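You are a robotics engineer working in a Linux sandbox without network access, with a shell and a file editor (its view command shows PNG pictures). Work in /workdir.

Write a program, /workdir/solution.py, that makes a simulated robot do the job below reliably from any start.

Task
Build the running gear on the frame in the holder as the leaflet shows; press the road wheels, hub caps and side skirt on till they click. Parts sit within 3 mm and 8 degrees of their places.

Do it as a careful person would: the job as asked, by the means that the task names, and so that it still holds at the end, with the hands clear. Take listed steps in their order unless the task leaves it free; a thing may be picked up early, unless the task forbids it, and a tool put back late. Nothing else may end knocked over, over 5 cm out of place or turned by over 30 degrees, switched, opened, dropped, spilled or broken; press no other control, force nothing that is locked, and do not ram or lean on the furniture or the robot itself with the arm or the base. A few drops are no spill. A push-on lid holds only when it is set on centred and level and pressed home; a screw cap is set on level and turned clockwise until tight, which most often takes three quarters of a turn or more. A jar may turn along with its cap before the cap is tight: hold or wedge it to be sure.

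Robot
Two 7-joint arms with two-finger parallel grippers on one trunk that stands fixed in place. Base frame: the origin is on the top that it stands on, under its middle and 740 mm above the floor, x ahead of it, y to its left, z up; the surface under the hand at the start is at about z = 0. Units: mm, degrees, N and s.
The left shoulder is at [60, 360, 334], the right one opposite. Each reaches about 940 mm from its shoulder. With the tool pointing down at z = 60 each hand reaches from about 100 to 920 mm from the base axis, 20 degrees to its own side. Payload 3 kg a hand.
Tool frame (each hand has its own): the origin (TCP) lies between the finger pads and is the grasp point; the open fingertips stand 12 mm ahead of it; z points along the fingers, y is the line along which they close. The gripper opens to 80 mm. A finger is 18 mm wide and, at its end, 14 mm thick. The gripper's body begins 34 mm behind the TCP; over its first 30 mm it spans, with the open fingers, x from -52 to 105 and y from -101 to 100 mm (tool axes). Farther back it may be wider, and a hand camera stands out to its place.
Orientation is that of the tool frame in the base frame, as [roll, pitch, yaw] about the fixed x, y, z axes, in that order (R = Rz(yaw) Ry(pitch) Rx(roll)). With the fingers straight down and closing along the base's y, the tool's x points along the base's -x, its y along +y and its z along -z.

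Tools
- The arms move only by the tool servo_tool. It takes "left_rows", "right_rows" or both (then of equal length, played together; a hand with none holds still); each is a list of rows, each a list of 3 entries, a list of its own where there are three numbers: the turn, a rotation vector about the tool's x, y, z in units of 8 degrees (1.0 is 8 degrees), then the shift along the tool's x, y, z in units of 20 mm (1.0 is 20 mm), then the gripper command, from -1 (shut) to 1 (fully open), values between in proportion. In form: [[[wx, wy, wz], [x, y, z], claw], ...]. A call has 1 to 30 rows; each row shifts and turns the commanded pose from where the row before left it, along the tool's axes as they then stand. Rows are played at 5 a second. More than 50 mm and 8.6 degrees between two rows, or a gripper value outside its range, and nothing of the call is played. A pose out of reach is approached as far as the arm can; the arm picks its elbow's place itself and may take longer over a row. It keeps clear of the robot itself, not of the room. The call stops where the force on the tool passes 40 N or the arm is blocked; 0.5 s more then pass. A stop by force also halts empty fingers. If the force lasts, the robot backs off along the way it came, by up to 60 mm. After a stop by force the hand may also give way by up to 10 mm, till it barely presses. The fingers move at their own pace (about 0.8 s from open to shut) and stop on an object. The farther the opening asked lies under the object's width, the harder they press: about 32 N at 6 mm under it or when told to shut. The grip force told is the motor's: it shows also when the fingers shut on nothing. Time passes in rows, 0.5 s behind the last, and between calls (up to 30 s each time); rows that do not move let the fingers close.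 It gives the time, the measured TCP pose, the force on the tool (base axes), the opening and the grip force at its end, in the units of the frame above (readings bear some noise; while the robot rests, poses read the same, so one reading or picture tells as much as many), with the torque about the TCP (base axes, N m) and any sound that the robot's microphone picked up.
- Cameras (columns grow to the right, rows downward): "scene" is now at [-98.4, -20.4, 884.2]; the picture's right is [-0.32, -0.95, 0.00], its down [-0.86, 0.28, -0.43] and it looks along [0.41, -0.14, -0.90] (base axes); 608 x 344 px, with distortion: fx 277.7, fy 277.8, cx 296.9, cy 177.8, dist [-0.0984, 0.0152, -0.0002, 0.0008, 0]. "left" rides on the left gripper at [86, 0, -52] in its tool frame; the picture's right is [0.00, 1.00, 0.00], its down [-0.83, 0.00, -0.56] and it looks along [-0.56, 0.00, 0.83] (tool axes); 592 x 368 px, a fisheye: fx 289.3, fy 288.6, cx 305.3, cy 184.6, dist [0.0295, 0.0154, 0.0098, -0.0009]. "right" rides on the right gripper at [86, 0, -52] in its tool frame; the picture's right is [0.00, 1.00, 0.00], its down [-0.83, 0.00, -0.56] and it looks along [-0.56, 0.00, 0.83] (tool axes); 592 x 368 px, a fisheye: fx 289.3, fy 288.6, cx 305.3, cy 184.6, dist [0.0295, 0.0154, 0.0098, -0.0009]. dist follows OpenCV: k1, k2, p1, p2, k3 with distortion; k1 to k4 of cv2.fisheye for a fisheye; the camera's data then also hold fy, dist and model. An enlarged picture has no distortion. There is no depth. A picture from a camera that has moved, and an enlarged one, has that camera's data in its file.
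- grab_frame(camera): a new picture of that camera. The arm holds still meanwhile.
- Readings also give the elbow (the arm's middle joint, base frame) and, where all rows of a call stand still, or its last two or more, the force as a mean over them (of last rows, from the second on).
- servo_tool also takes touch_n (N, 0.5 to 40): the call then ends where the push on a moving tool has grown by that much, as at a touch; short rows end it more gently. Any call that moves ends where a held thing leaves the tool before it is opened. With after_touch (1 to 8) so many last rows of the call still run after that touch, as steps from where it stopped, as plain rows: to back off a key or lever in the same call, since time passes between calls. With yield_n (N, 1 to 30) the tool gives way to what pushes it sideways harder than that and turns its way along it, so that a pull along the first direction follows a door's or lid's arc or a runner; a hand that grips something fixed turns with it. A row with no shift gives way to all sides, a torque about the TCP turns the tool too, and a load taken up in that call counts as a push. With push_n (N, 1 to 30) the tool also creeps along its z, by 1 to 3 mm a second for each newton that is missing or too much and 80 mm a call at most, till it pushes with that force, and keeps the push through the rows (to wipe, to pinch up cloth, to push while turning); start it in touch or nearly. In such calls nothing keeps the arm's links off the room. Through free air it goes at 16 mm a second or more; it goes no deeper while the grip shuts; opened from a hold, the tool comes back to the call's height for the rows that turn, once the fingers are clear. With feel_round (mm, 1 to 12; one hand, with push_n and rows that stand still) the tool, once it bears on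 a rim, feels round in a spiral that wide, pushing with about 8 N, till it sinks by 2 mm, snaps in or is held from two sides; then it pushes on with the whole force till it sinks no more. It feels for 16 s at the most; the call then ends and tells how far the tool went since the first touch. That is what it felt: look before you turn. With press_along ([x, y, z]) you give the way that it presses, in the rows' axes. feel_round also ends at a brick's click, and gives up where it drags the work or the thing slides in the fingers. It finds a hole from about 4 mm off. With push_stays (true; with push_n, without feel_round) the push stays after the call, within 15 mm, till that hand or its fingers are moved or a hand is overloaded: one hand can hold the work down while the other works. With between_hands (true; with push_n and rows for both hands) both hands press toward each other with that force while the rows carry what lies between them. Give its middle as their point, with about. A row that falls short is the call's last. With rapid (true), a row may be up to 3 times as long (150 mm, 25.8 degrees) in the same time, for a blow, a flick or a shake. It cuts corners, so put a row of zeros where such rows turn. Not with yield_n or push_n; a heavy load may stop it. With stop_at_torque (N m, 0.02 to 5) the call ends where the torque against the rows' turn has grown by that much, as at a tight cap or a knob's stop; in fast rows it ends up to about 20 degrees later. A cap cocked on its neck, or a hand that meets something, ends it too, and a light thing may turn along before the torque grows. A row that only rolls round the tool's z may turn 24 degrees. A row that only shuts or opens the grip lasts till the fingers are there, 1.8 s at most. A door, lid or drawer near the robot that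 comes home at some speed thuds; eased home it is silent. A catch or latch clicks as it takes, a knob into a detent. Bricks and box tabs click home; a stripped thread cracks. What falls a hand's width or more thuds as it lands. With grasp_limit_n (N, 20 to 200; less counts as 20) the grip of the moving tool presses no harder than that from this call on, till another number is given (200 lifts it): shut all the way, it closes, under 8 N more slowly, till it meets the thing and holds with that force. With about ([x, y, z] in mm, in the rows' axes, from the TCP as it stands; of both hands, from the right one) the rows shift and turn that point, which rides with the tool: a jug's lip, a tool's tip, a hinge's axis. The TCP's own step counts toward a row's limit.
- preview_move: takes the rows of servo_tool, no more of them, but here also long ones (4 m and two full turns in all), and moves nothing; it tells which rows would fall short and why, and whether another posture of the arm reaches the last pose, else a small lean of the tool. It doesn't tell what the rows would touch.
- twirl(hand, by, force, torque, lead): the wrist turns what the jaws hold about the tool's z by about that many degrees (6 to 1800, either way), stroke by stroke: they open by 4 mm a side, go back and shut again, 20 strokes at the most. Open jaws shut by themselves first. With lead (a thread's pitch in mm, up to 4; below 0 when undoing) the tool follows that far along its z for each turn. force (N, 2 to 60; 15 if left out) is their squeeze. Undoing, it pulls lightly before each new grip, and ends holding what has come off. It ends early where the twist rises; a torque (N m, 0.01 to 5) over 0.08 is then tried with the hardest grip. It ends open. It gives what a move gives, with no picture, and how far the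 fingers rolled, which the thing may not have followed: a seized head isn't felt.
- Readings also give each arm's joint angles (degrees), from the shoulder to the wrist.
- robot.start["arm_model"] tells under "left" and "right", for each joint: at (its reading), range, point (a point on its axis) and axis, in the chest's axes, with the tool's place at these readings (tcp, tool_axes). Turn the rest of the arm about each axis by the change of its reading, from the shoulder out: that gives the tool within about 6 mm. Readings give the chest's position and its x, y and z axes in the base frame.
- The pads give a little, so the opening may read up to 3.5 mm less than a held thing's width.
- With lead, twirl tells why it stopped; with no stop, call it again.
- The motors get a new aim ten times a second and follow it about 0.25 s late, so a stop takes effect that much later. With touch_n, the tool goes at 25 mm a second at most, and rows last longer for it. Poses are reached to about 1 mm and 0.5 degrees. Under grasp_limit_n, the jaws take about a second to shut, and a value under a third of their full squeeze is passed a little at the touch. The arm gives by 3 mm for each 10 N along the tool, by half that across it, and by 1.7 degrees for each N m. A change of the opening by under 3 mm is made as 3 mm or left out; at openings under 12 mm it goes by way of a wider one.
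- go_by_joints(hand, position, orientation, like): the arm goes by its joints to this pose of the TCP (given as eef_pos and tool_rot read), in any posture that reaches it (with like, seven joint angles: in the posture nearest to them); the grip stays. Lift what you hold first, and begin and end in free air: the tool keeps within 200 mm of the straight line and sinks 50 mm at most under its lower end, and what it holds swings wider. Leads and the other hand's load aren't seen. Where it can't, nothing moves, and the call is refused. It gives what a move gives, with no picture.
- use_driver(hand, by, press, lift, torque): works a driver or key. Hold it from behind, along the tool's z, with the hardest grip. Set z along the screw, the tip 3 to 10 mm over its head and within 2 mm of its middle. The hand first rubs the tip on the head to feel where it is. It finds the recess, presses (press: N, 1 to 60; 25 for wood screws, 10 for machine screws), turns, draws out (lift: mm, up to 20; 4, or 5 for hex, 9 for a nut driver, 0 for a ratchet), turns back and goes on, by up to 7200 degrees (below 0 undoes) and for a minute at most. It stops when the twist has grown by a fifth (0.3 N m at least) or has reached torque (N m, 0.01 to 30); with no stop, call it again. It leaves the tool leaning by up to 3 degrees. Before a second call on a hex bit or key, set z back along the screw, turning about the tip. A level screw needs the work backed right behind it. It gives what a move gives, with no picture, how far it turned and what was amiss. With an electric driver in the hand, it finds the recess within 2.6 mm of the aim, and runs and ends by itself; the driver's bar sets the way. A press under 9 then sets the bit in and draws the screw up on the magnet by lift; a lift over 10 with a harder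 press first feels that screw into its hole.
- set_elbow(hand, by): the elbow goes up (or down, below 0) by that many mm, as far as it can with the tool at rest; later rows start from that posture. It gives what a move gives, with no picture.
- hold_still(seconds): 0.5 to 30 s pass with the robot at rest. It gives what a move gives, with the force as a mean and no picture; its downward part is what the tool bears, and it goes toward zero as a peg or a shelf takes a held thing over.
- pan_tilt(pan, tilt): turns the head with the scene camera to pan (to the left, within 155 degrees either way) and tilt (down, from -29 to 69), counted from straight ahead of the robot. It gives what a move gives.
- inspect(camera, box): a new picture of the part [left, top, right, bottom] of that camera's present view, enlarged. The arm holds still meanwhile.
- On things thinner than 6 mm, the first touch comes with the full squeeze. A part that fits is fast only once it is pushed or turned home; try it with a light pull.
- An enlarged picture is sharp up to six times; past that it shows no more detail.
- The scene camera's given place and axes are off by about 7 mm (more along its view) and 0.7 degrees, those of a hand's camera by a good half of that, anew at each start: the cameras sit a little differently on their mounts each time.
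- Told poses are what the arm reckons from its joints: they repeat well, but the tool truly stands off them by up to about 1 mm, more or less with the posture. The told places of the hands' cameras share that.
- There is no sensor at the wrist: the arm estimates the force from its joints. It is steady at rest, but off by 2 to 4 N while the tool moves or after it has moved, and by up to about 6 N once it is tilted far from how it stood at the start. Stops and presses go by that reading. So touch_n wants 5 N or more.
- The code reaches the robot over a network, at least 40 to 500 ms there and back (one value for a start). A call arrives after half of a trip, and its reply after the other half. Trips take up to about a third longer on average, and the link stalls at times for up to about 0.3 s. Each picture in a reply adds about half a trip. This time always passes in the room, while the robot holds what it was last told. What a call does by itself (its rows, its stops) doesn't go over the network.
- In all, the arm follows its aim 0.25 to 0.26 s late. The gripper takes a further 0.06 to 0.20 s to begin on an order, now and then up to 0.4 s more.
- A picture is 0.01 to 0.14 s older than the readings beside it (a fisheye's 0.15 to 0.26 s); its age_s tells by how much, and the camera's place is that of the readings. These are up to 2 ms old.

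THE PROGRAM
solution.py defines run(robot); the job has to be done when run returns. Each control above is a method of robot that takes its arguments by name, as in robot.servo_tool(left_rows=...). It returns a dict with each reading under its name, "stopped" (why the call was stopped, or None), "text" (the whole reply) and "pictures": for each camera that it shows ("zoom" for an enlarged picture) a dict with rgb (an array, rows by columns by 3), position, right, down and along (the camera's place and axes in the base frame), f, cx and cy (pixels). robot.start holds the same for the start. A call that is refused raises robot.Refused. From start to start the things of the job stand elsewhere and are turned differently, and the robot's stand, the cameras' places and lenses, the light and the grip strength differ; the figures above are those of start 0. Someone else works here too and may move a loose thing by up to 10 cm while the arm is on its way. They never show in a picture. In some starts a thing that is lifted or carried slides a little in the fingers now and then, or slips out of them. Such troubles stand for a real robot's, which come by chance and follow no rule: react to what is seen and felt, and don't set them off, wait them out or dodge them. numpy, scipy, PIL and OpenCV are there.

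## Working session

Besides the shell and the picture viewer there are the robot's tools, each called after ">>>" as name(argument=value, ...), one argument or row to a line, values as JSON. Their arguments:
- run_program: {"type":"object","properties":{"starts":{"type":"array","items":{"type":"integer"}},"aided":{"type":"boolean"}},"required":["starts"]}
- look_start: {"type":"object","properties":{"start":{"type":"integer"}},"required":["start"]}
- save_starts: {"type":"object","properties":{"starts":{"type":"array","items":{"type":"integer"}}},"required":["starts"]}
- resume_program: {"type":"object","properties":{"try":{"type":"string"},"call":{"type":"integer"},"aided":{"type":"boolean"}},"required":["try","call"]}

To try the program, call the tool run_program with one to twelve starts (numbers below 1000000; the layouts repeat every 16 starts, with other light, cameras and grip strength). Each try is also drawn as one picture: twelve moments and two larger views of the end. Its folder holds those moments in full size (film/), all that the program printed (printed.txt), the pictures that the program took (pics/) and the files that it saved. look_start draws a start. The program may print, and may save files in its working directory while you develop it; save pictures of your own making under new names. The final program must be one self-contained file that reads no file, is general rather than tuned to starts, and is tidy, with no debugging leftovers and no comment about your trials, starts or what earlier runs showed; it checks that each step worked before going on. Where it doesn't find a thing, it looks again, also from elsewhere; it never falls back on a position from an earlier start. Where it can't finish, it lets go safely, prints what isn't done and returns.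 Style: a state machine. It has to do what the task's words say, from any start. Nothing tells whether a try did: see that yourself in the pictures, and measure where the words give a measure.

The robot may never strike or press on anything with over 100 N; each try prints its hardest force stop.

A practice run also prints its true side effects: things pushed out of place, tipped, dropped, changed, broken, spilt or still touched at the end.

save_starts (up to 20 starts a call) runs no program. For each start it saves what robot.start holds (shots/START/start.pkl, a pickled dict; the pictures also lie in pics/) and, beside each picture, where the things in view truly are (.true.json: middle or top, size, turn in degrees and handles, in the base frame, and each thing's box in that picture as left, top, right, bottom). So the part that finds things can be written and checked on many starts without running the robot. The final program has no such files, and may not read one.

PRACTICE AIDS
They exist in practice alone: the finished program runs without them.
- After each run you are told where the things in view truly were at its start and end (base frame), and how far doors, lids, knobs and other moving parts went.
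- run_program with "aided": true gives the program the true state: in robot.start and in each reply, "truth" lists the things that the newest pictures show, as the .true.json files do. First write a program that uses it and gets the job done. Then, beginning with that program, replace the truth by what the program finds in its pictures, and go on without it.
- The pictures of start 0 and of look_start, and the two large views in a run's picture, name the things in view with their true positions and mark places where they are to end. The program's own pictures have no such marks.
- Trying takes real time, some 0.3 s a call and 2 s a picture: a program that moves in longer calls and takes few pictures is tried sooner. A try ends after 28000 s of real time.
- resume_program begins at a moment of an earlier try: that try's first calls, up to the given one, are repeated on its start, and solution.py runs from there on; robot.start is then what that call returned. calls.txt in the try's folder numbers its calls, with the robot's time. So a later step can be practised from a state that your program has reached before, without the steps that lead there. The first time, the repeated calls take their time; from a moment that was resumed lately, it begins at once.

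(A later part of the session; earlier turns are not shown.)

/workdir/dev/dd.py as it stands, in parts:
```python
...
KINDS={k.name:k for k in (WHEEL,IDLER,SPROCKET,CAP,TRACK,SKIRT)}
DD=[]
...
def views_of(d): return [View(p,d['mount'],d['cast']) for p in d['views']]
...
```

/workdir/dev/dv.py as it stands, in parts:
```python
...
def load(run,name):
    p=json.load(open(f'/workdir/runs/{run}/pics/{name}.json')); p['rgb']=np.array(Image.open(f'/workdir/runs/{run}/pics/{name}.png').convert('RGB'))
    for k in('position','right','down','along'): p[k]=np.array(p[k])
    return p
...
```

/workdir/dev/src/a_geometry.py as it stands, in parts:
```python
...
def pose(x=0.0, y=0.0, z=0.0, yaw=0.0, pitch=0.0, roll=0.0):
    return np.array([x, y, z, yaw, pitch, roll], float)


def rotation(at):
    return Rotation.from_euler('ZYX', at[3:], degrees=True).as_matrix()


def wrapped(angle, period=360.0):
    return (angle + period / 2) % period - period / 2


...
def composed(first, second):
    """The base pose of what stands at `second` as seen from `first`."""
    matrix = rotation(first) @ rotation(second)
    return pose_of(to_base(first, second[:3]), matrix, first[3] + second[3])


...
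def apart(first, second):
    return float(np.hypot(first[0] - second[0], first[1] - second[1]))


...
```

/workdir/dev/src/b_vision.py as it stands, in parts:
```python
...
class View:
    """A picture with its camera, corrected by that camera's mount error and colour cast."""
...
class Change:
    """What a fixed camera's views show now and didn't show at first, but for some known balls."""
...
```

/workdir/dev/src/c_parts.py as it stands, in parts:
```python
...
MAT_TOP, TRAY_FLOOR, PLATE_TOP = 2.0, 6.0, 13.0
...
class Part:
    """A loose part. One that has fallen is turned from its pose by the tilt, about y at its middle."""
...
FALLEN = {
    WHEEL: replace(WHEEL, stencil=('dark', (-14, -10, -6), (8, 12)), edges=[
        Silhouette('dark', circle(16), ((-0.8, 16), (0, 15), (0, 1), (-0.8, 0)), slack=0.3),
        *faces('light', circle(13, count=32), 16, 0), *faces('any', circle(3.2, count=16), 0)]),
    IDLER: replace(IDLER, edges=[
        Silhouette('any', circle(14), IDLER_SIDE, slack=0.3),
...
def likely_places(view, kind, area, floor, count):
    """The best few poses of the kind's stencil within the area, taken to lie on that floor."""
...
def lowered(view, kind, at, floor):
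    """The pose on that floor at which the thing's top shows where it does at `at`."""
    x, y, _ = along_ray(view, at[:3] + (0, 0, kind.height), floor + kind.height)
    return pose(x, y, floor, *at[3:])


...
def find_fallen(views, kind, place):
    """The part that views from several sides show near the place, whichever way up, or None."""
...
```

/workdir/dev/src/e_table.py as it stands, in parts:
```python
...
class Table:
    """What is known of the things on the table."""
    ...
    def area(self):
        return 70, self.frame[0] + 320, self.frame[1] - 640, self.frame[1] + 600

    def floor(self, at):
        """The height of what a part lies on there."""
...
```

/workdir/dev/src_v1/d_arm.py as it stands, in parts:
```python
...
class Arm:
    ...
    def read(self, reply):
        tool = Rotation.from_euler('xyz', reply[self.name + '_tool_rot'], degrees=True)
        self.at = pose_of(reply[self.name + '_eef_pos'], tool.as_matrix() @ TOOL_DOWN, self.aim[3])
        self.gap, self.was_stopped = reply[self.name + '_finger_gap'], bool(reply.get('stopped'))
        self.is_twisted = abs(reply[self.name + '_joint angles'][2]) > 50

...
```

```bash
cd /workdir; cat dev/src/f_job.py
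```

```text
# ------------------------------------------------------------------ the job

class State(Enum):
    SURVEY = auto()
    CALIBRATE = auto()
    SEARCH = auto()
    SWEEP = auto()
    CHOOSE = auto()
    APPROACH = auto()
    DRAG = auto()
    GRASP = auto()
    CARRY = auto()
    ALIGN = auto()
    INSERT = auto()
    PRESS = auto()
    RELEASE = auto()
    CHECK = auto()
    TAMP = auto()
    SET_DOWN = auto()
    RECOVER = auto()
    INSPECT = auto()
    WITHDRAW = auto()
    END = auto()


# How often a state may be entered for one seat before the job is given up.
PATIENCE = {State.SURVEY: 3, State.CALIBRATE: 3, State.SEARCH: 5, State.SWEEP: 2, State.TAMP: 3,
            State.CHOOSE: 45, State.APPROACH: 25, State.ALIGN: 25}
USUAL_PATIENCE = 9

HEAD_AIMS = [(0, 62), (20, 62), (-20, 62)]
CARRY_HEIGHT, LOOK_HEIGHT = 75.0, 150.0


class Job:
    """The state machine. Each state is a method that returns the next state."""

    def __init__(self, robot):
        self.robot, self.arms = robot, [Arm(robot, 'left'), Arm(robot, 'right')]
        self.table, self.visits = None, Counter()
        self.head_picture, self.frame_picture = None, None
        self.head_mount, self.head_cast = np.zeros(6), np.zeros(2)
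        self.plan = None       # what is being done for the present seat
        self.fresh = []        # the parts that the working hand has just seen
        self.held = None       # the held part's pose in the hand's frame
        self.clicks_before = 0

    @property
    def seat(self):
        return next((seat for seat in self.table.seats if not seat.is_filled), None)

    @property
    def arm(self):
        return self.plan.arm

    def run(self):
        state = State.SURVEY
        while state is not State.END:
            self.visits[state] += 1
            if self.visits[state] > PATIENCE.get(state, USUAL_PATIENCE):
                state = State.WITHDRAW
            try:
                state = getattr(self, state.name.lower())()
            except self.robot.Refused as refusal:
                print(f'The robot refused a move: {refusal}')
                state = State.END if state is State.WITHDRAW else State.RECOVER
        self.report()

    def report(self):
        undone = [seat.name for seat in (self.table.seats if self.table else seats_in_order())
                  if not seat.is_filled]
        print('Not done: ' + ', '.join(undone) if undone else 'The running gear is complete.')

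    # ---- moves and looks that several states share

    def shape(self, arm):
        """The hand's shape, with that of the part that it holds."""
        shape = hand_shape(arm.opening)
        if self.held is not None and arm is self.arm:
            kind, (x, _, z) = self.plan.part.kind, self.held[:3]
            shape = np.vstack([shape, (x - kind.length / 2, x + kind.length / 2, kind.width / 2, z)])
        return shape

    def way(self, arm, goal, height):
        """Stops that lead up to at least that height, across, and down to the goal."""
        start, over = (at_height(at, max(at[2], height)) for at in (arm.aim, arm.unwound(goal)))
        across = route(self.table, arm, start, over, self.shape(arm)) if self.table else [over]
        return [start, *across, at_height(over, goal[2])]

    def hub(self, arm):
        """A pose in free air over the frame, from which the arm may move by its joints."""
        return pose(self.table.frame[0] - 20, self.table.frame[1], 170, arm.easy_yaw)

    def park(self, arm):
        if not arm.is_parked:
            if self.table:
                arm.go(*self.way(arm, self.hub(arm), CARRY_HEIGHT), rest=0)
            rest = pose(400, 380 * arm.side, 450, arm.easy_yaw)
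            arm.is_parked = arm.swing_to(rest) or arm.go(*self.way(arm, rest, rest[2]))

    def untwist(self, arm):
        """Work near its own base winds an arm's shoulder up; this brings the elbow back on top."""
        if arm.is_twisted:
            arm.go(*self.way(arm, self.hub(arm), CARRY_HEIGHT + 25), rest=0)
            arm.swing_to(self.hub(arm))

    def take_turn(self, arm):
        """Gets the other arm out of this one's way."""
        for other in self.arms:
            if other is not arm:
                self.park(other)

    def travel(self, arm, goal, height=CARRY_HEIGHT, **options):
        self.take_turn(arm)
        arm.is_parked = False
        if apart(goal, arm.aim) > 100:
            self.untwist(arm)
        return arm.go(*self.way(arm, goal, height), **options)

    def head_zoom(self, middle, half_x, half_y):
        """An enlarged picture of that part of the table from the head camera."""
        wide = View(self.head_picture)
        corners = wide.project(middle + np.array(list(product((-half_x, half_x), (-half_y, half_y), [0]))))
        box = np.r_[np.maximum(corners.min(0), 0), np.minimum(corners.max(0), wide.size)]
        return self.robot.inspect(camera='scene', box=box.astype(int).tolist())['pictures']['zoom']

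    def look_round(self, arm, place, reach):
        """Notes the loose parts that the hand's camera shows within reach of the place."""
        area = np.repeat(place[:2], 2) + reach * np.array([-1, 1, -1, 1])
        kinds = [kind for kind in self.table.wanted() if kind.is_round or kind is self.seat.kind]
        self.fresh = self.table.note([arm.view()], area, kinds)

    def still_holds(self):
        return abs(self.arm.gap - HANDLING[self.plan.part.kind].gap) < 2.5

    def seat_pose(self):
        """The seat's pose as the working arm reckons it."""
        return composed(self.arm.frame, self.seat.place)

    def hand_for(self, at, lift=0.0):
        """The hand's pose that brings the held part upright to a pose, or that far above it."""
        return self.arm.unwound(composed(at + pose(z=lift), inverted(self.held)))

    def hand_over_seat(self, lift):
        place = self.seat_pose()
        if self.seat.kind.is_round:
            place[3] = self.arm.aim[3] + self.held[3]
        return self.hand_for(place, lift)

    def underside(self):
        return composed(self.arm.at, self.held)[2]

    def see_held(self):
        """Measures the part's pose in the fingers, where it may have slid or tipped."""
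        arm, kind = self.arm, self.plan.part.kind.in_full()
        view = arm.close_view() if kind.is_round else arm.view()

        def in_hand(values):
            return composed(values * (1, 1, 1, 0, 1, 0), pose(yaw=values[3]))

        guess, spread = pose(*self.held[:4]), (5, 2, 1.5, 3, 1.5 if kind.is_round else 6, 0)
        fits = [fit_thing(view, kind, guess + pose(pitch=pitch), spread, span,
                          None if kind.is_round else [0], lambda values: composed(arm.at, in_hand(values)))
                for pitch, span in ((0, 3), (0, 10), (6, 5), (-6, 5))]
        values, support, _ = max(fits, key=lambda fit: fit[1] - abs(fit[0][4]) / 100)
        if kind.is_round:
            values[3] = guess[3]
        if support > 0.45:
            self.held = in_hand(values)
        return support > 0.45

    def head_view(self):
        """The frame as the head sees it, with both hands out of the way."""
        for arm in self.arms:
            self.park(arm)
        return View(self.head_zoom(self.table.frame[:3], 90, 200), self.head_mount, self.head_cast)

    # ---- the states

    def survey(self):
        """Finds the frame and the leaflet with the head camera."""
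        for arm in self.arms:
            arm.rise_to(max(arm.aim[2], 350), rest=0)
            self.park(arm)
        pan, tilt = HEAD_AIMS[self.visits[State.SURVEY] - 1]
        self.robot.pan_tilt(pan=pan, tilt=tilt)
        self.head_picture = self.robot.grab_frame(camera='scene')['pictures']['scene']
        for place in likely_places(View(self.head_picture), FRAME, (150, 700, -500, 500), 0, 3):
            self.frame_picture = self.head_zoom(place[:3] + (40, 0, 0), 200, 360)
            view = View(self.frame_picture)
            frame, support, _ = fit_thing(view, FRAME, place, (30, 30, 15, 5, 0, 0), 12)
            if support > 0.6:
                self.head_cast = colour_cast(view, frame)
                self.table = Table(at_height(frame, 0), self.arms)
                self.find_leaflet(View(self.frame_picture, cast=self.head_cast))
                return State.CALIBRATE
        return State.SURVEY

    def find_leaflet(self, view):
        x, y = self.table.frame[:2]
        found = find([view], LEAFLET, (x + 60, x + 330, y - 380, y + 380), lambda at: 0, 2)
        self.table.leaflet = found[0] if found else self.table.leaflet

    def calibrate(self):
        """Measures the bare frame with each hand's camera, and all cameras by the frame."""
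        for arm in self.arms:
            if arm.frame is not None:
                continue
            pictures, arm.opening = [], 80.0
            for x, y, z, turn in ((10, 0, 150, 0), (-11, 100, 90, 1), (-11, -70, 90, 1)):
                place = pose(*(self.table.frame[:2] + (x, y * arm.side)), z, turn * arm.easy_yaw)
                self.travel(arm, place, rest=2)
                pictures.append(arm.picture())
            frame, mount, cast, support = calibrate(
                pictures, self.table.frame, (30, 30, 0.5, 3, 0, 0), (5, 5, 8, 0.5, 0.5, 0.5))
            if support < 0.8:
                return State.SURVEY
            arm.frame, arm.mount, arm.cast = frame, mount, cast
        self.table.frame = np.mean([arm.frame for arm in self.arms], 0)
        _, self.head_mount, self.head_cast, _ = calibrate(
            [self.frame_picture], self.table.frame, np.zeros(6), (5, 5, 8, 0.7, 0.7, 0.7))
        self.find_leaflet(View(self.frame_picture, self.head_mount, self.head_cast))
        return State.SEARCH

    def search(self):
        """Finds the trays and all loose parts with the head camera."""
        table = self.table
        for arm in self.arms:
            self.park(arm)
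        views = [View(self.head_zoom(np.array([360, table.frame[1] + y, 0]), 280, 250),
                      self.head_mount, self.head_cast) for y in (350, 0, -350)]
        table.trays = find(views, TRAY, table.area(), lambda at: MAT_TOP, 2) or table.trays
        table.loose, self.fresh = [], []
        table.note(views, table.area(), table.wanted())
        return State.CHOOSE if any(part.kind is self.seat.kind for part in table.loose) else State.SWEEP

    def sweep(self):
        """Looks over the table with the hands' cameras for a part that the head doesn't see."""
        for arm in self.arms:
            for x, y in ((-60, 40), (-30, 250), (60, 420)):
                place = pose(self.table.frame[0] + x, self.table.frame[1] + y * arm.side, 200)
                for yaw in (arm.easy_yaw, 2 * arm.easy_yaw):
                    if arm.may_take(place + pose(yaw=yaw)):
                        self.travel(arm, place + pose(yaw=yaw), 200, rest=2)
                        self.look_round(arm, place, 300)
                    if any(part.kind is self.seat.kind for part in self.fresh):
                        return State.CHOOSE
        return State.SEARCH

    def look_pose(self, plan):
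        start = plan.hand(plan.part.at)
        return at_height(start, CARRY_HEIGHT if plan.part.kind.is_round else LOOK_HEIGHT)

    def is_over(self, plan):
        """Tells whether the hand stands over the plan's part and has just seen it."""
        look, hand = self.look_pose(plan), plan.arm.aim
        return plan.part in self.fresh and apart(look, hand) < 40 and abs(look[3] - hand[3]) < 35

    def cost(self, plan):
        """A part that has fallen on the frame comes first; a plan that is under way is kept."""
        is_stray = plan.part.kind.is_round and self.table.is_at_frame(plan.part.at)
        return plan.cost() - 8 * self.is_over(plan) - 100 * is_stray

    def choose(self):
        """Picks a part, an arm and a grip for the next seat."""
        if self.seat is None:
            return State.INSPECT
        for part in self.table.loose:
            if self.plan and part.kind is self.seat.kind and apart(part.at, self.seat_pose()) < 4:
                self.table.loose.remove(part)
                return State.TAMP
        if self.plan and not self.fresh:
            self.untwist(self.arm)
        for plan in plans_for(self.table, self.arms, self.seat, self.cost):
            arm, look = plan.arm, self.look_pose(plan)
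            self.take_turn(arm)
            end = plan.hand(plan.goal)
            stops = [*self.way(arm, look, look[2]), plan.start(), look, at_height(end, look[2]), end]
            if arm.reaches(*stops):
                self.plan = plan
                if not self.is_over(plan):
                    return State.APPROACH
                return State.DRAG if plan.purpose is Purpose.DRAG else State.GRASP
        return State.SEARCH

    def approach(self):
        """Goes over the part and looks where it lies now."""
        plan, look = self.plan, self.look_pose(self.plan)
        self.arm.opening = plan.opening
        self.travel(self.arm, look, look[2], rest=2)
        self.table.loose.remove(plan.part)
        self.look_round(self.arm, plan.part.at, 130 if plan.part.kind.is_round else 260)
        return State.CHOOSE

    def come_down(self, hand, top):
        """Goes to just above a part's top and then feels its way down to the pose."""
        arm = self.arm
        above = at_height(hand, top + FINGERTIP + 5)
        arm.opening, self.fresh = self.plan.opening, []
        arrived = arm.go(at_height(hand, arm.aim[2]), at_height(above, above[2] + 15), rest=0)
        if arrived and not arm.touch_down(above[2], pace=5):
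            arm.settle(above, (0.5, 0.5, 3, 1, 1, 1))
            arm.touch_down(hand[2] + max(0.0, arm.aim[2] - arm.at[2]))

    def drag(self):
        arm, plan, part = self.arm, self.plan, self.plan.part
        start, end = plan.start(), plan.hand(plan.goal)
        self.come_down(start - pose(z=5), part.at[2] + part.kind.height)
        if abs(arm.at[2] - start[2]) < 3:
            arm.press(8, at_height(arm.aim + 1.05 * (end - start), arm.aim[2]), rest=1)
            part.at = plan.goal
        arm.rise_to(CARRY_HEIGHT, rest=0)
        return State.CHOOSE

    def grasp(self):
        arm, part, start = self.arm, self.plan.part, self.plan.start()
        self.come_down(start, part.at[2] + part.kind.height)
        if arm.at[2] > start[2] + 2.5:
            return State.RECOVER
        arm.grip(0)
        if not self.still_holds():
            return State.RECOVER
        self.table.loose.remove(part)
        self.held = inverted(self.plan.grip + pose(z=arm.at[2] - start[2] + abs(self.plan.lean) / 4))
        return State.CARRY

    def carry(self):
        arm, plan, kind = self.arm, self.plan, self.plan.part.kind
        height = CARRY_HEIGHT + (0 if kind.is_round else 8)
        end = at_height(plan.hand(plan.goal), height)
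        if plan.purpose is Purpose.SEAT and kind.is_round:
            end[2:4] = self.seat.entry + 10 - self.held[2], self.roomiest_yaw(plan.hand(plan.goal))
        elif plan.purpose is Purpose.SEAT:
            end[0] += HANDLING[kind].aside
        arrived = self.travel(arm, end, height, rest=2)
        if not self.still_holds():
            return State.RECOVER
        return State.ALIGN if arrived and plan.purpose is Purpose.SEAT else State.SET_DOWN

    def roomiest_yaw(self, hand):
        shape, obstacles = hand_shape(self.seat.kind.width + 8), self.table.obstacles()
        above_plate = obstacles[(obstacles[:, 2] > 20) & (np.hypot(*(obstacles[:, :2] - hand[:2]).T) > 17)]
        return hand[3] + max((0, 8, -8, 16, -16), key=lambda turn: min(
            4, clearance(shape, hand + pose(yaw=turn), above_plate)))

    def align(self):
        """Brings the held part over its seat, by where it is seen to sit in the fingers."""
        arm, seat = self.arm, self.seat
        if not self.see_held() or np.abs(self.held[4:]).max() > 10:
            return State.SET_DOWN
        hover = self.hand_over_seat(seat.entry + 2 - seat.place[2])
        if not seat.kind.is_round:
            arm.go(at_height(hover, arm.aim[2]), hover + pose(z=15), pace=20, rest=0)
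        arm.go(at_height(hover, arm.aim[2]), hover, pace=5, rest=0)
        arm.settle(hover, (0.25, 0.25, 1.2, 2 if seat.kind.is_round else 0.1, 0.5, 0.5))
        return State.INSERT if self.still_holds() else State.RECOVER

    def insert(self):
        """Lowers the part onto its pins, and feels for them if it bears on top."""
        arm, seat = self.arm, self.seat
        self.clicks_before = arm.clicks
        arm.touch_down(self.hand_over_seat(0)[2], force=9, pace=2)
        if self.underside() > seat.place[2] + 3.2:
            arm.press(10, feel_round=3)
        if not self.still_holds():
            return State.RECOVER
        if self.underside() < seat.place[2] + 3.2 or arm.clicks > self.clicks_before:
            return State.PRESS
        arm.rise_to(seat.entry + 12 - self.held[2], pace=10, rest=0)
        return State.CARRY if self.visits[State.INSERT] % 3 else State.SET_DOWN

    def press(self):
        self.arm.press(self.seat.force)
        return State.RELEASE

    def let_go(self, height):
        self.arm.grip(self.plan.part.kind.width + 8)
        self.held = None
        self.arm.go(at_height(self.arm.aim, self.arm.aim[2] + 25), pace=12, rest=0)
        self.arm.rise_to(height, rest=2)

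    def release(self):
        self.let_go(CARRY_HEIGHT + 10)
        return State.CHECK

    def check(self):
        """Looks whether the part is on its seat; one that should click has to have been heard to."""
        arm, seat = self.arm, self.seat
        if not (seat.kind.is_round and shows_seated(arm.view(), arm.frame, seat)
                or shows_seated(self.head_view(), self.table.frame, seat)):
            return State.RECOVER
        if arm.clicks - self.clicks_before < seat.clicks and self.visits[State.TAMP] < 2:
            return State.TAMP
        seat.is_filled = True
        self.visits.clear()
        return State.CHOOSE

    def tamp(self):
        """Presses a part that hasn't clicked with the shut fingertips."""
        arm, seat, place = self.arm, self.seat, self.seat_pose()
        arm.grip(0)
        for x, y in HANDLING[seat.kind].spots:
            spot = pose(*to_base(place, (x, y, seat.kind.height + FINGERTIP)), arm.easy_yaw)
            self.travel(arm, spot + pose(z=9), rest=0)
            arm.touch_down(spot[2] - 3)
            arm.press(seat.force)
        arm.rise_to(CARRY_HEIGHT, rest=0)
        arm.opening = seat.kind.width + 16
        arm.rise_to(CARRY_HEIGHT + 10, rest=2)
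        return State.CHECK

    def set_down(self):
        """Lays the held part down: where the plan wants it, where it lay, or on a free place."""
        arm, plan, table = self.arm, self.plan, self.table
        part, obstacles = plan.part, table.obstacles()
        places = [plan.goal] * (plan.purpose is Purpose.STAGE) + [part.at]
        places += free_places(table, part, lane_shifts(table, part), [0, 90, -90, 180], obstacles)
        opening = part.kind.width + 8
        for at in places:
            hand = self.hand_for(at)
            in_reach = arm.may_take(hand) and arm.strain(hand) < arm.strain(plan.start()) + 5
            if in_reach and clearance(hand_shape(opening), hand, obstacles) > 5:
                break
        arrived = self.travel(arm, hand + pose(z=12), CARRY_HEIGHT + 25, rest=0)
        if not self.still_holds():
            return State.RECOVER
        if not (arm.touch_down(hand[2] - 8, force=6) and self.underside() < at[2] + 15 or arrived):
            return State.SET_DOWN
        arm.rise_to(arm.at[2], rest=0)
        table.loose.append(Part(part.kind, at))
        self.let_go(CARRY_HEIGHT)
        return State.CHOOSE

    def recover(self):
        """Opens, draws back and looks afresh, after a miss, a knock or a slip."""
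        if self.plan is None or self.seat is None:
            return State.WITHDRAW
        arm, part = self.arm, self.plan.part
        if self.held is not None and self.still_holds():
            return State.SET_DOWN
        self.held = None
        if part in self.table.loose:
            self.table.loose.remove(part)
        arm.grip(max(self.plan.opening, min(arm.gap + 6, 80)))
        arm.rise_to(LOOK_HEIGHT, rest=2)
        self.look_round(arm, arm.at, 260)
        return State.CHOOSE if any(other.kind is part.kind for other in self.fresh) else State.SEARCH

    def inspect(self):
        """Looks the finished work over; the caps and the skirt hide some of it."""
        view = self.head_view()
        for seat in self.table.seats:
            seat.is_filled = seat.kind in (IDLER, SPROCKET, TRACK) or shows_seated(view, self.table.frame, seat)
        return State.WITHDRAW

    def withdraw(self):
        for _ in range(3):
            if self.held is not None and self.still_holds():
                self.set_down()
        for arm in self.arms:
            self.park(arm)
        return State.END


def run(robot):
    Job(robot).run()
```

```bash
cd /workdir; cat dev/t37.py; echo ------; cat dev/t34.py; echo ------; cat dev/t35.py; echo -----; cat dev/dd.py; echo ----; cat dev/dv.py; echo ---; cat dev/dbg.py; echo ---; cat dev/fake.py; echo ---; cat dev/e31.py; echo; cat dev/sub.py dev/sm.sh dev/lg.sh
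```

```text
exec(open('/workdir/dev/t35.py').read().split("if __name__")[0].replace('class Change(View)','class Change0(View)'))
from multiprocessing import Pool
_adj=adjust; LAST=[]
def adjust(*a):
    r=_adj(*a); LAST.append(r); return r
def axis(v): return rotation(pose(0,0,0,v[3],v[4]))[:,2]
def one(i):
    d=DD[i]; kind=KINDS[d['kind']]; V=views_of(d); t=table_of(d); c=np.array(d['truth']['centre'])
    if i in (55,56): return None
    known=[p.at for p in t.loose if p.kind is kind]+[composed(t.frame,s.place) for s in t.seats if s.is_filled and s.kind is kind]
    balls=[(at[:3]+(0,0,z),kind.width/2+5) for at in known for z in (0,kind.height)]+[(np.array(o)+(0,0,z),21) for o in d['others'] for z in (-8,8)]
    ch=Change([View(p,*d['head']) for p in d['heads']],refs(d),balls)
    C=[lowered(ch,kind,p,t.floor(p)) for p in likely_places(ch,FALLEN[kind],t.area(),MAT_TOP,4)]
    r=next((k for k,p in enumerate(C) if apart(p,c)<25),None)
    place=C[r] if r is not None else pose(*d['guess'],t.floor(pose(*d['guess'])))
    LAST.clear(); t0=time.time(); p=find_fallen(V,kind,place); F=sorted(LAST,key=lambda f:-(f[1]-.4)*f[2]); v,s,n=F[0]
    o=next((f for f in F if axis(f[0])@axis(v)<.9),F[0]); good=sum(axis(f[0])@axis(v)>.97 and apart(f[0],v)<2 for f in F)
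    return f"{i:2d} {kind.name:10s} rank {r} d {apart(place,c):2.0f} true {d['truth']['tilt']:3d} got {abs(wrapped(v[4])):3.0f} err {(v[:3]+(0,0,kind.height/2)-c).round()} sup {s:.2f} n {n:.2f} margin {(s-.4)*n-(o[1]-.4)*o[2]:.2f} hits {good} {time.time()-t0:.0f}s"
if __name__=='__main__':
    cv2.setNumThreads(0)
    sel=[i for i,d in enumerate(DD) if len(sys.argv)<2 or d['kind'].split()[-1] in sys.argv[1:]]
    print('\n'.join(sorted((r for r in Pool(2).map(one,sel) if r),key=lambda t:t[3:13])))
------
exec(open('/workdir/dev/dd.py').read())
class A: 
    def __init__(s,y): s.base=np.array([60,y])
LUMP={WHEEL:replace(WHEEL,stencil=('dark',(-14,-10,-6),(8,12)))}
def table_of(d):
    t=Table(d['frame'],[A(360),A(-360)]); t.trays=d['trays']; t.leaflet=d['leaflet']
    t.loose=[Part(KINDS[k],at) for k,at in d['loose']]
    for s in t.seats: s.is_filled=s.name in d['filled']
    return t
if __name__=='__main__':
  for i,d in enumerate(DD):
    if i in (55,56): continue
    kind=KINDS[d['kind']]; t=table_of(d); c=np.array(d['truth']['centre'])
    V=[View(p,*d['head']) for p in d['heads']]
    up=[at for at in find(V,kind,t.area(),t.floor,8) if apart(at,c)<12]
    if up and (d['truth']['tilt']<5 or d['truth']['tilt']>175): continue
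    txt=f"{i:2d} {kind.name:10s} tilt {d['truth']['tilt']:3d} at {(c-t.frame[:3]).round()} upright {len(up)}"
    known=[p.at for p in t.loose if p.kind.is_round]+[composed(t.frame,s.place) for s in t.seats if s.is_filled]+d['others']
    for K in [kind]+([LUMP[kind]] if kind in LUMP else []):
        for v in V:
            if v.shows(v.project(c)):
                C=[lowered(v,K,p,t.floor(p)) for p in likely_places(v,K,t.area(),MAT_TOP,30)]
                C=[p for p in C if t.may_lie(kind,p) and all(apart(p,q)>14 for q in known)]
                r=next((k for k,p in enumerate(C) if apart(p,c)<16),None)
                txt+=f" | {K.stencil[0]} rank {r}/{len(C)}"+(f" d {apart(C[r],c):.0f}" if r is not None else '')
    print(txt)
------
exec(open('/workdir/dev/t34.py').read().split("if __name__")[0])
class Change(View):
    def __init__(s,now,before):
        s.__dict__.update(now.__dict__); s.now,s.before=now,before
    def channel(s,name): return s.now.channel(name)-s.before.channel(name)
def refs(d):
    run='027_start'+d['run']; L=[os.path.basename(f)[:-4] for f in sorted(glob.glob(f'/workdir/runs/{run}/pics/*_zoom.png'))][1:4]
    return [View(load(run,n),*d['head']) for n in L]
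if __name__=='__main__':
  ims=[]
  for i,d in enumerate(DD):
    if i in (55,56): continue
    kind=KINDS[d['kind']]; t=table_of(d); c=np.array(d['truth']['centre'])
    if kind not in (WHEEL,SPROCKET): continue
    V=[Change(View(p,*d['head']),r) for p,r in zip(d['heads'],refs(d))]
    if i==38: sheet([np.clip(128+60*v.channel('dark'),0,255).astype(np.uint8) for v in V[:2]],2,rot=False)
    txt=f"{i:2d} {kind.name:10s} tilt {d['truth']['tilt']:3d} at {(c-t.frame[:3]).round()}"
    known=[p.at for p in t.loose if p.kind.is_round]+[composed(t.frame,s.place) for s in t.seats if s.is_filled]+d['others']
    for K in [LUMP.get(kind,kind)]:
        for v in V:
            if v.shows(v.project(c)):
                C=[lowered(v,K,p,t.floor(p)) for p in likely_places(v,K,t.area(),MAT_TOP,30)]
                C=[p for p in C if t.may_lie(kind,p) and all(apart(p,q)>22 for q in known)]
                r=next((k for k,p in enumerate(C) if apart(p,c)<22),None)
                txt+=f" | rank {r}/{len(C)}"+(f" d {(C[r][:2]-c[:2]).round()}" if r is not None else '')
    print(txt)
-----
exec(open('/workdir/dev/dv.py').read())
KINDS={k.name:k for k in (WHEEL,IDLER,SPROCKET,CAP,TRACK,SKIRT)}
DD=[]
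for f in sorted(glob.glob('/workdir/runs/027_*/drops.pkl')):
    for d in pickle.load(open(f,'rb')):
        d['run']=f.split('/')[-2][-2:]; DD.append(d)
def views_of(d): return [View(p,d['mount'],d['cast']) for p in d['views']]
def crop(view,pt,half,size=150):
    q=view.project(np.array(pt,float))
    im=cv2.getRectSubPix(view.picture['rgb'],(2*half,2*half),(float(q[0]),float(q[1])))
    return cv2.resize(im,(size,size),interpolation=cv2.INTER_AREA)
----
# offline helpers
import pickle, json, glob, os, sys, time
from PIL import Image, ImageDraw
for f in sorted(glob.glob('/workdir/dev/src/[a-e]_*.py')): exec(compile(open(f).read(), f, 'exec'))
np.set_printoptions(suppress=True, precision=2, linewidth=200)
def pk(path):
    return list(pickle.load(open(path,'rb'))['pictures'].values())[0]
def draw(view, edges, at, scale=1, box=None, reach=.5):
    im = cv2.resize(view.picture['rgb'], None, fx=scale, fy=scale, interpolation=cv2.INTER_CUBIC)
    allp=[]
    for t in tracings(view, edges, at):
        t.follow(at, reach); m=t.misfit(at)
        for p, tr, mm in zip(t.pixels(at), t.trust, m):
            q=(p+.5)*scale-.5; allp.append(q)
            cv2.circle(im, (int(round(q[0]*16)), int(round(q[1]*16))), 20, (0,255,0) if tr>.5 and abs(mm)<2.5 else (255,0,0), -1, cv2.LINE_AA, 4)
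    if box and allp:
        c=(np.min(allp,0)+np.max(allp,0))/2
        im=cv2.getRectSubPix(im,(box,box),(float(round(c[0])),float(round(c[1]))))
    return im
def sheet(ims, cols, name='a', labels=None, rot=True):
    h=max(i.shape[0] for i in ims); w=max(i.shape[1] for i in ims)
    M=np.zeros(((len(ims)+cols-1)//cols*h, cols*w, 3), np.uint8)
    for k,i in enumerate(ims):
        if i.ndim==2: i=np.dstack([i]*3)
        i=np.ascontiguousarray(i[::-1,::-1] if rot else i)
        if labels: cv2.putText(i,labels[k],(3,14),cv2.FONT_HERSHEY_SIMPLEX,.45,(255,255,0),1,cv2.LINE_AA)
        M[k//cols*h:k//cols*h+i.shape[0], k%cols*w:k%cols*w+i.shape[1]]=i
    Image.fromarray(M).save(f'/workdir/pics/{name}.png')
def load(run,name):
    p=json.load(open(f'/workdir/runs/{run}/pics/{name}.json')); p['rgb']=np.array(Image.open(f'/workdir/runs/{run}/pics/{name}.png').convert('RGB'))
    for k in('position','right','down','along'): p[k]=np.array(p[k])
    return p
def cal(run): return pickle.load(open(f'/workdir/runs/{run}/cal.pkl','rb'))
def hand_of(p):
    # hand pose from a hand camera's wide picture
    y=p['right']; a=p['along']; d=p['down']; ang=np.arctan2(.56,.83)
    zt=np.cos(ang)*a-np.sin(ang)*d; xt=np.cross(y,zt)
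    return p['position']-86*xt+52*zt, np.column_stack([-xt,y,-zt])
---


# ---- development logging
import pickle as _pk
_LOG = open('log.txt', 'w')
def _l(*a): print(*a, file=_LOG, flush=True)
np.set_printoptions(suppress=True, precision=1, linewidth=250)
_NOW = [0.0]; _N = [0]
class _Rob:
    def __init__(s, r): s._r = r; s.start = r.start; s.Refused = r.Refused
    def __getattr__(s, n):
        f = getattr(s._r, n)
        def g(**k):
            r = f(**k); _N[0] += 1
            _NOW[0] = r.get('time', _NOW[0])
            if n == 'servo_tool':
                side = 'left' if 'left_rows' in k else 'right'
                opt = {a: b for a, b in k.items() if 'rows' not in a}
                if r['stopped'] or r.get('heard') or opt:
                    _l(f"      #{_N[0]} {opt} pos {np.array(r[side+'_eef_pos'])} F {np.array(r[side+'_force'])} gap {r[side+'_finger_gap']} heard {r.get('heard')} stop {str(r['stopped'])[:110]}")
            if n == 'go_by_joints' and (r['stopped'] or r.get('heard')): _l(f"      #{_N[0]} joints {k['hand']} stop {str(r['stopped'])[:100]} heard {r.get('heard')}")
            if n == 'preview_move' and 'every row is in reach' not in r['text']: _l('      preview', r['text'][:200])
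            return r
        return g
def _wrap(name):
    f = getattr(Job, name)
    def g(self):
        n0 = _N[0]; r = f(self); p = self.plan
        x = ''
        if name == 'choose' and p: x = f"{self.seat.name if self.seat else ''} {p.purpose.name} {p.arm.name} part {p.part.at[:4]} start {p.start()} open {p.opening:.0f} room {p.room:.1f} goal {p.goal[:4]}"
        elif name in ('search', 'approach', 'recover', 'sweep'): x = ' '.join(f"{q.kind.name[:4]}{q.at[:3 if q.kind.is_round else 4]}" for q in (self.table.loose if name == 'search' else self.fresh))
        elif name == 'calibrate': x = f"{[(a.frame, a.mount) for a in self.arms]} leaflet {self.table.leaflet}"
        elif p: x = f"at {p.arm.at} gap {p.arm.gap} tw {int(p.arm.is_twisted)}" + (f" part-seat {(composed(p.arm.at, self.held) - self.seat_pose())[:3]}" if self.held is not None else '')
        _l(f"{_NOW[0]:6.1f} #{n0}-{_N[0]} {name} -> {r.name} {x}")
        return r
    setattr(Job, name, g)
for _s in State:
    if hasattr(Job, _s.name.lower()): _wrap(_s.name.lower())
_fit = fit_thing
def fit_thing(view, kind, guess, spread, span, *a):
    r = _fit(view, kind, guess, spread, span, *a)
    if a: _l(f"      fit {kind.name} guess {guess} -> {np.round(r[0], 2).tolist()} sup {r[1]:.2f} inview {r[2]:.2f}")
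    return r
def run(robot):
    job = Job(_Rob(robot))
    try: job.run()
    finally: _pk.dump({a.name: (a.frame, a.mount, a.cast) for a in job.arms} | {'scene': (job.table.frame, job.head_mount, job.head_cast)}, open('cal.pkl', 'wb'))
---

# ---- development: made-up slips
import random as _rd
_play = Arm.play
_FAKE = {'on': False}
def _fplay(self, rows, **o):
    if _FAKE['on'] and len(rows) > 5 and not o:
        _FAKE['on'] = False
        k = _rd.randrange(1, min(len(rows) - 2, 25))
        rows = [[r[0], r[1], (self.gap + 5) / 40 - 1 if i >= k else r[2]] for i, r in enumerate(rows[:k + 3])]
        _play(self, rows)
        r = _play(self, [[[0, 0, 0], [0, 0, 0], -1]])
        _l(f"      FAKE slip at row {k} hand {np.array(r[self.name + '_eef_pos'])}")
        return r | {'stopped': 'fake'}
    return _play(self, rows, **o)
Arm.play = _fplay
_carry = Job.carry
_done = set()
def _fcarry(self):
    if not _done: _rd.seed(int(abs(self.robot.start['left_eef_pos'][0]) * 10) + SEED)
    if self.seat.name not in _done:
        _done.add(self.seat.name); _FAKE['on'] = _rd.random() < CHANCE(self.seat.kind)
    r = _carry(self); _FAKE['on'] = False
    return r
Job.carry = _fcarry
---

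# ---- development: tumble parts and photograph them
import random as _rd
_carry = Job.carry
_DATA = []; _SEEN = []
def _things(r):
    T = r['truth']; return T.get('things', T) if isinstance(T, dict) else T
def _tumble(self):
    if not _DATA and not _SEEN: _rd.seed(int(abs(self.robot.start['left_eef_pos'][0]) * 10) + 5); _SEEN.append((0, 0))
    arm, kind = self.arm, self.seat.kind
    if not kind.is_round: return State.WITHDRAW
    if self.plan.purpose is not Purpose.SEAT or _rd.random() < (0.45 if kind is WHEEL else 0): return _carry(self)
    goal = self.plan.hand(self.plan.goal); u = _rd.choice([1, 1, _rd.random(), _rd.random()])
    at = pose(*(arm.aim[:2] * (1 - u) + goal[:2] * u + [_rd.uniform(-12, 12), _rd.uniform(-12, 12)]), 75, goal[3])
    self.travel(arm, at, rest=0)
    arm.go(at + pose(z=8, pitch=_rd.choice([0, 25, 50, 65, 65]) * (u < 1 or 0.5), yaw=_rd.uniform(-30, 30)))
    arm.grip(70); self.held = None
    arm.go(at_height(at, 200), rest=3)
    name = {'road wheel': 'big road wheel', 'idler': 'smooth idler', 'sprocket': 'toothed sprocket'}.get(kind.name, kind.name)
    def mine(r):
        T = [t for t in _things(r) if t['name'] == name and not any(apart(t['centre'], q) < 3 for q in _SEEN)
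             and not any(p.kind is kind and apart(t['centre'], p.at) < 8 for p in self.table.loose)
             and not (t['tilt'] < 2 and any(s.kind is kind and apart(t['centre'], composed(self.table.frame, s.place)) < 3 for s in self.table.seats))]
        return min(T, key=lambda t: apart(t['centre'], at), default=None)
    r = self.robot.grab_frame(camera=arm.name); wide = r['pictures'][arm.name]; t = mine(r)
    for a in self.arms: self.park(a)
    heads = [self.head_zoom(np.array([360, self.table.frame[1] + y, 0]), 280, 250) for y in (350, 0, -350)]
    t = mine(self.robot.grab_frame(camera='scene')) or t
    if t:
        _SEEN.append(t['centre']); views = []; guess = np.array(t['centre'][:2]) + np.random.normal(0, 4, 2)
        arm.opening = 80
        for turn in (-60, 0, 60):
            look = pose(*guess, 100, arm.easy_yaw + turn)
            if arm.may_take(look) and clearance(hand_shape(80), look, self.table.obstacles()) > 8:
                self.travel(arm, look, 100, rest=2)
                r = self.robot.inspect(camera=arm.name, box=[205, 110, 405, 260]); views.append(r['pictures']['zoom'])
        t = mine(r) or t
        _l(f"DROP {name} at {np.round(np.array(t['centre']) - self.table.frame[:3])} tilt {t['tilt']} views {len(views)}")
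        _DATA.append(dict(kind=kind.name, truth=t, guess=guess, views=views, wide=wide, heads=heads, arm=arm.name, mount=arm.mount, cast=arm.cast,
                          head=(self.head_mount, self.head_cast), frame=self.table.frame, trays=self.table.trays, leaflet=self.table.leaflet,
                          loose=[(p.kind.name, p.at) for p in self.table.loose], others=list(_SEEN[1:-1]), filled=[s.name for s in self.table.seats if s.is_filled and not hasattr(s, 'lost')]))
        _pk.dump(_DATA, open('drops.pkl', 'wb'))
    else: _l(f"DROP {name} unseen")
    self.seat.lost = True; self.seat.is_filled = True; self.visits.clear(); self.fresh = []
    return State.CHOOSE
Job.carry = _tumble

def sub(p,*pairs):
    p='/workdir/dev/src/'+p; s=open(p).read()
    for a,b in pairs:
        assert a in s,(p,a)
        s=s.replace(a,b)
    open(p,'w').write(s)
def between(p,a,b,new):
    p='/workdir/dev/src/'+p; s=open(p).read(); i=s.index(a); j=s.index(b,i)
    open(p,'w').write(s[:i]+new+s[j:])
#!/bin/sh
# sm.sh NNN: one line per try, with the unusual transitions
for r in /workdir/runs/$1_*; do
 echo "$(basename $r) t=$(tail -1 $r/log.txt | cut -c1-7) $(tail -1 $r/printed.txt | cut -c1-80) | $(grep -E -- '-> (RECOVER|SET_DOWN|TAMP|SWEEP|DRAG|SURVEY)|choose -> SEARCH|insert -> CARRY' $r/log.txt | awk '{printf "%d:%s>%s ", $1,$3,$5}' | cut -c1-400) feel=$(grep -c feel_round $r/log.txt) tw=$(grep -c 'tw 1' $r/log.txt) lim=$(grep -c 'passed its limit' $r/log.txt) prev=$(grep -c preview $r/log.txt)"
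done
#!/bin/sh
# lg.sh RUN FROM_TIME [N]: the log from that time on, without the routine lines
awk -v t=$2 '$1+0>=t && $2 ~ /^#/ {p=1} p' /workdir/runs/$1/log.txt | grep -v "touch_n': 7.0.*stop None" | awk '/^ *fit /{n++; if(n>1) next} !/^ *fit /{n=0} 1' | sed 's/  */ /g; s/the force on the tool//; s/the commanded pose.*//; s/stopped in //' | cut -c1-210 | head -${3:-60}
```

```bash
cd /workdir; cat > dev/t37.py <<'EOF'
exec(open('/workdir/dev/dd.py').read())
from multiprocessing import Pool
class A: 
    def __init__(s,y): s.base=np.array([60,y])
def table_of(d):
    t=Table(d['frame'],[A(360),A(-360)]); t.trays=d['trays']; t.leaflet=d['leaflet']
    t.loose=[Part(KINDS[k],at) for k,at in d['loose']]
    for s in t.seats: s.is_filled=s.name in d['filled']
    return t
def refs(d):
    run='027_start'+d['run']; L=[os.path.basename(f)[:-4] for f in sorted(glob.glob(f'/workdir/runs/{run}/pics/*_zoom.png'))][1:4]
    return [View(load(run,n),*d['head']) for n in L]
_adj=adjust; LAST=[]
def adjust(*a):
    r=_adj(*a); LAST.append(r); return r
def axis(v): return rotation(pose(0,0,0,v[3],v[4]))[:,2]
def one(i):
    d=DD[i]; kind=KINDS[d['kind']]; V=views_of(d); t=table_of(d); c=np.array(d['truth']['centre'])
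    if i in (55,56): return None
    known=[p.at for p in t.loose if p.kind is kind]+[composed(t.frame,s.place) for s in t.seats if s.is_filled and s.kind is kind]
    balls=[(at[:3]+(0,0,z),kind.width/2+5) for at in known for z in (0,kind.height)]+[(np.array(o)+(0,0,z),21) for o in d['others'] for z in (-8,8)]
    ch=Change([View(p,*d['head']) for p in d['heads']],refs(d),balls)
    C=[lowered(ch,kind,p,t.floor(p)) for p in likely_places(ch,FALLEN[kind],t.area(),MAT_TOP,4)]
    r=next((k for k,p in enumerate(C) if apart(p,c)<25),None)
    place=C[r] if r is not None else pose(*d['guess'],t.floor(pose(*d['guess'])))
    LAST.clear(); t0=time.time(); p=find_fallen(V,kind,place); F=sorted(LAST,key=lambda f:-(f[1]-.4)*f[2]); v,s,n=F[0]
    o=next((f for f in F if axis(f[0])@axis(v)<.9),F[0]); good=sum(axis(f[0])@axis(v)>.97 and apart(f[0],v)<2 for f in F)
    return f"{i:2d} {kind.name:10s} rank {r} d {apart(place,c):2.0f} true {d['truth']['tilt']:3d} got {abs(wrapped(v[4])):3.0f} err {(v[:3]+(0,0,kind.height/2)-c).round()} sup {s:.2f} n {n:.2f} margin {(s-.4)*n-(o[1]-.4)*o[2]:.2f} hits {good} {time.time()-t0:.0f}s"
if __name__=='__main__':
    cv2.setNumThreads(0)
    sel=[i for i,d in enumerate(DD) if len(sys.argv)<2 or d['kind'].split()[-1] in sys.argv[1:]]
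    print('\n'.join(sorted((r for r in Pool(2).map(one,sel) if r),key=lambda t:t[3:13])))
EOF
OMP_NUM_THREADS=1 timeout 570 python3 dev/t37.py
```

```text
 6 hub cap    rank 0 d  3 true   0 got   0 err [1. 1. 0.] sup 1.00 n 0.75 margin 0.09 hits 11 4s
 7 hub cap    rank 0 d  1 true   0 got   0 err [1. 1. 1.] sup 0.99 n 0.75 margin 0.10 hits 10 3s
12 hub cap    rank 0 d  1 true 180 got 180 err [-1. -1.  0.] sup 0.96 n 1.00 margin 0.15 hits 8 4s
13 hub cap    rank 0 d  2 true   0 got   0 err [-1. -1.  0.] sup 0.98 n 0.75 margin 0.09 hits 8 4s
20 hub cap    rank 0 d  2 true 180 got 177 err [ 1. -1. -0.] sup 0.92 n 1.00 margin 0.15 hits 8 4s
21 hub cap    rank 0 d  4 true   0 got   1 err [-2.  0.  1.] sup 1.00 n 0.75 margin 0.07 hits 10 4s
28 hub cap    rank 0 d  0 true 180 got 178 err [-1. -0.  0.] sup 0.86 n 1.00 margin 0.14 hits 10 3s
29 hub cap    rank 0 d  2 true  90 got  90 err [-1. -0.  1.] sup 0.95 n 0.83 margin 0.11 hits 2 3s
34 hub cap    rank 0 d  4 true  90 got  92 err [ 0. -1.  1.] sup 0.83 n 0.92 margin 0.07 hits 4 4s
35 hub cap    rank 0 d  3 true   0 got   0 err [-0.  0.  1.] sup 0.98 n 0.75 margin 0.09 hits 8 4s
42 hub cap    rank 0 d  2 true  90 got  89 err [ 0. -0.  0.] sup 0.97 n 0.75 margin 0.03 hits 3 4s
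43 hub cap    rank 0 d  3 true   0 got   1 err [-1.  0.  1.] sup 0.98 n 0.75 margin 0.10 hits 9 4s
49 hub cap    rank 0 d  3 true   6 got   0 err [-1.  0. -0.] sup 0.83 n 0.75 margin 0.09 hits 12 3s
50 hub cap    rank 0 d  2 true 180 got 179 err [-1.  1. -0.] sup 0.89 n 1.00 margin 0.14 hits 10 3s
59 hub cap    rank 0 d  6 true  82 got  81 err [-0.  0. -0.] sup 0.71 n 0.83 margin 0.08 hits 6 4s
60 hub cap    rank 0 d  1 true 180 got 179 err [ 1.  1. -0.] sup 0.99 n 1.00 margin 0.15 hits 8 4s
 5 idler      rank 0 d  3 true 180 got 177 err [ 0. -0. -0.] sup 0.92 n 0.67 margin 0.09 hits 8 5s
11 idler      rank 0 d  3 true 164 got 165 err [-0.  0. -0.] sup 0.93 n 0.67 margin 0.10 hits 7 7s
19 idler      rank 0 d  4 true 180 got 178 err [ 1. -0. -1.] sup 0.92 n 0.67 margin 0.08 hits 6 6s
27 idler      rank 0 d  5 true 180 got 178 err [-1.  0. -0.] sup 1.00 n 0.67 margin 0.07 hits 9 4s
33 idler      rank 0 d  4 true   0 got   0 err [-0. -0. -1.] sup 0.91 n 0.83 margin 0.07 hits 4 6s
41 idler      rank 0 d  3 true 180 got 179 err [ 0. -1. -0.] sup 1.00 n 0.67 margin 0.07 hits 7 6s
48 idler      rank 0 d  2 true  23 got  23 err [ 0. -0.  0.] sup 0.98 n 0.83 margin 0.09 hits 4 6s
58 idler      rank 0 d  2 true  90 got  91 err [ 0.  1. -0.] sup 0.94 n 0.61 margin 0.05 hits 1 6s
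 0 road wheel rank 0 d 18 true 180 got 180 err [0. 1. 0.] sup 0.96 n 0.75 margin 0.06 hits 11 6s
 1 road wheel rank 0 d 18 true   3 got   4 err [-0. -0.  0.] sup 0.93 n 0.62 margin 0.05 hits 10 5s
 2 road wheel rank 0 d 13 true  90 got  91 err [0. 1. 0.] sup 0.94 n 0.54 margin 0.02 hits 2 6s
 3 road wheel rank 0 d 14 true 124 got 125 err [1. 1. 1.] sup 0.91 n 0.50 margin 0.06 hits 2 6s
 8 road wheel rank 0 d  6 true  90 got  90 err [-2. -1.  0.] sup 0.93 n 0.58 margin 0.04 hits 2 7s
 9 road wheel rank 0 d 20 true   0 got   0 err [-1. -1. -0.] sup 1.00 n 0.62 margin 0.05 hits 8 7s
14 road wheel rank 0 d 19 true  37 got  37 err [ 0. -0. -0.] sup 0.97 n 0.62 margin 0.03 hits 2 5s
15 road wheel rank 0 d 16 true  90 got  90 err [-2.  0. -0.] sup 0.82 n 0.62 margin 0.02 hits 1 6s
16 road wheel rank 0 d 22 true   0 got   1 err [-1. -0.  0.] sup 0.96 n 0.62 margin 0.05 hits 9 5s
17 road wheel rank 0 d 21 true   0 got   0 err [ 1.  0. -1.] sup 0.95 n 0.62 margin 0.05 hits 9 5s
22 road wheel rank 0 d 19 true   0 got   0 err [-1.  0. -0.] sup 0.98 n 0.62 margin 0.04 hits 8 6s
23 road wheel rank 0 d 12 true  90 got  90 err [-1. -0. -0.] sup 0.95 n 0.54 margin 0.02 hits 3 6s
24 road wheel rank 0 d 19 true 180 got 179 err [-2. -0.  1.] sup 0.95 n 0.75 margin 0.06 hits 11 6s
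25 road wheel rank 0 d 20 true   0 got   1 err [-1. -0. -0.] sup 0.94 n 0.62 margin 0.04 hits 8 6s
30 road wheel rank 0 d 20 true   0 got   1 err [-1.  1. -0.] sup 1.00 n 0.62 margin 0.05 hits 9 6s
31 road wheel rank 0 d 12 true  90 got  90 err [ 0. -0.  0.] sup 0.95 n 0.62 margin 0.04 hits 1 6s
36 road wheel rank 0 d 14 true 138 got 139 err [ 0. -0.  1.] sup 0.95 n 0.75 margin 0.07 hits 8 5s
37 road wheel rank 0 d 19 true 180 got 180 err [ 1. -0.  0.] sup 0.89 n 0.75 margin 0.06 hits 11 6s
38 road wheel rank 0 d  6 true  90 got  90 err [-1.  1.  0.] sup 0.84 n 0.62 margin 0.05 hits 1 5s
39 road wheel rank 0 d 19 true   0 got   0 err [ 0. -1. -0.] sup 0.85 n 0.62 margin 0.05 hits 8 5s
44 road wheel rank 0 d 20 true 180 got 179 err [ 1. -0.  0.] sup 0.89 n 0.75 margin 0.07 hits 12 6s
45 road wheel rank 0 d 22 true   0 got   0 err [ 0. -0. -0.] sup 1.00 n 0.62 margin 0.05 hits 10 6s
46 road wheel rank 0 d 13 true  90 got  90 err [-1.  0. -1.] sup 0.88 n 0.62 margin 0.01 hits 2 6s
51 road wheel rank 0 d 16 true 166 got 166 err [ 1. -0.  0.] sup 0.92 n 0.75 margin 0.07 hits 8 5s
52 road wheel rank 0 d 18 true 170 got 171 err [0. 1. 0.] sup 0.91 n 0.75 margin 0.07 hits 11 6s
53 road wheel rank 0 d  6 true  90 got  90 err [ 0.  2. -0.] sup 0.96 n 0.75 margin 0.06 hits 1 6s
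54 road wheel rank 0 d 18 true 180 got 179 err [ 0.  1. -0.] sup 0.97 n 0.75 margin 0.07 hits 11 6s
 4 sprocket   rank 0 d  2 true  90 got  91 err [0. 1. 1.] sup 0.82 n 0.62 margin 0.00 hits 1 5s
10 sprocket   rank 0 d  2 true   0 got   0 err [-1. -1.  0.] sup 0.71 n 0.75 margin 0.02 hits 8 7s
18 sprocket   rank 0 d  6 true  18 got  18 err [-2. -0.  1.] sup 0.75 n 0.75 margin 0.01 hits 7 6s
26 sprocket   rank 0 d  1 true 180 got 171 err [-1.  1. -1.] sup 0.77 n 0.62 margin 0.01 hits 8 5s
32 sprocket   rank 0 d  2 true 180 got 180 err [-1.  0. -1.] sup 0.81 n 0.62 margin 0.02 hits 5 6s
40 sprocket   rank 0 d  2 true   0 got   1 err [-1.  1.  0.] sup 0.79 n 0.75 margin 0.02 hits 6 6s
47 sprocket   rank 0 d  3 true 180 got 180 err [-1.  1. -2.] sup 0.80 n 0.62 margin 0.03 hits 7 6s
57 sprocket   rank 0 d  7 true   0 got   0 err [ 1.  1. -0.] sup 0.74 n 0.75 margin 0.00 hits 7 6s
```

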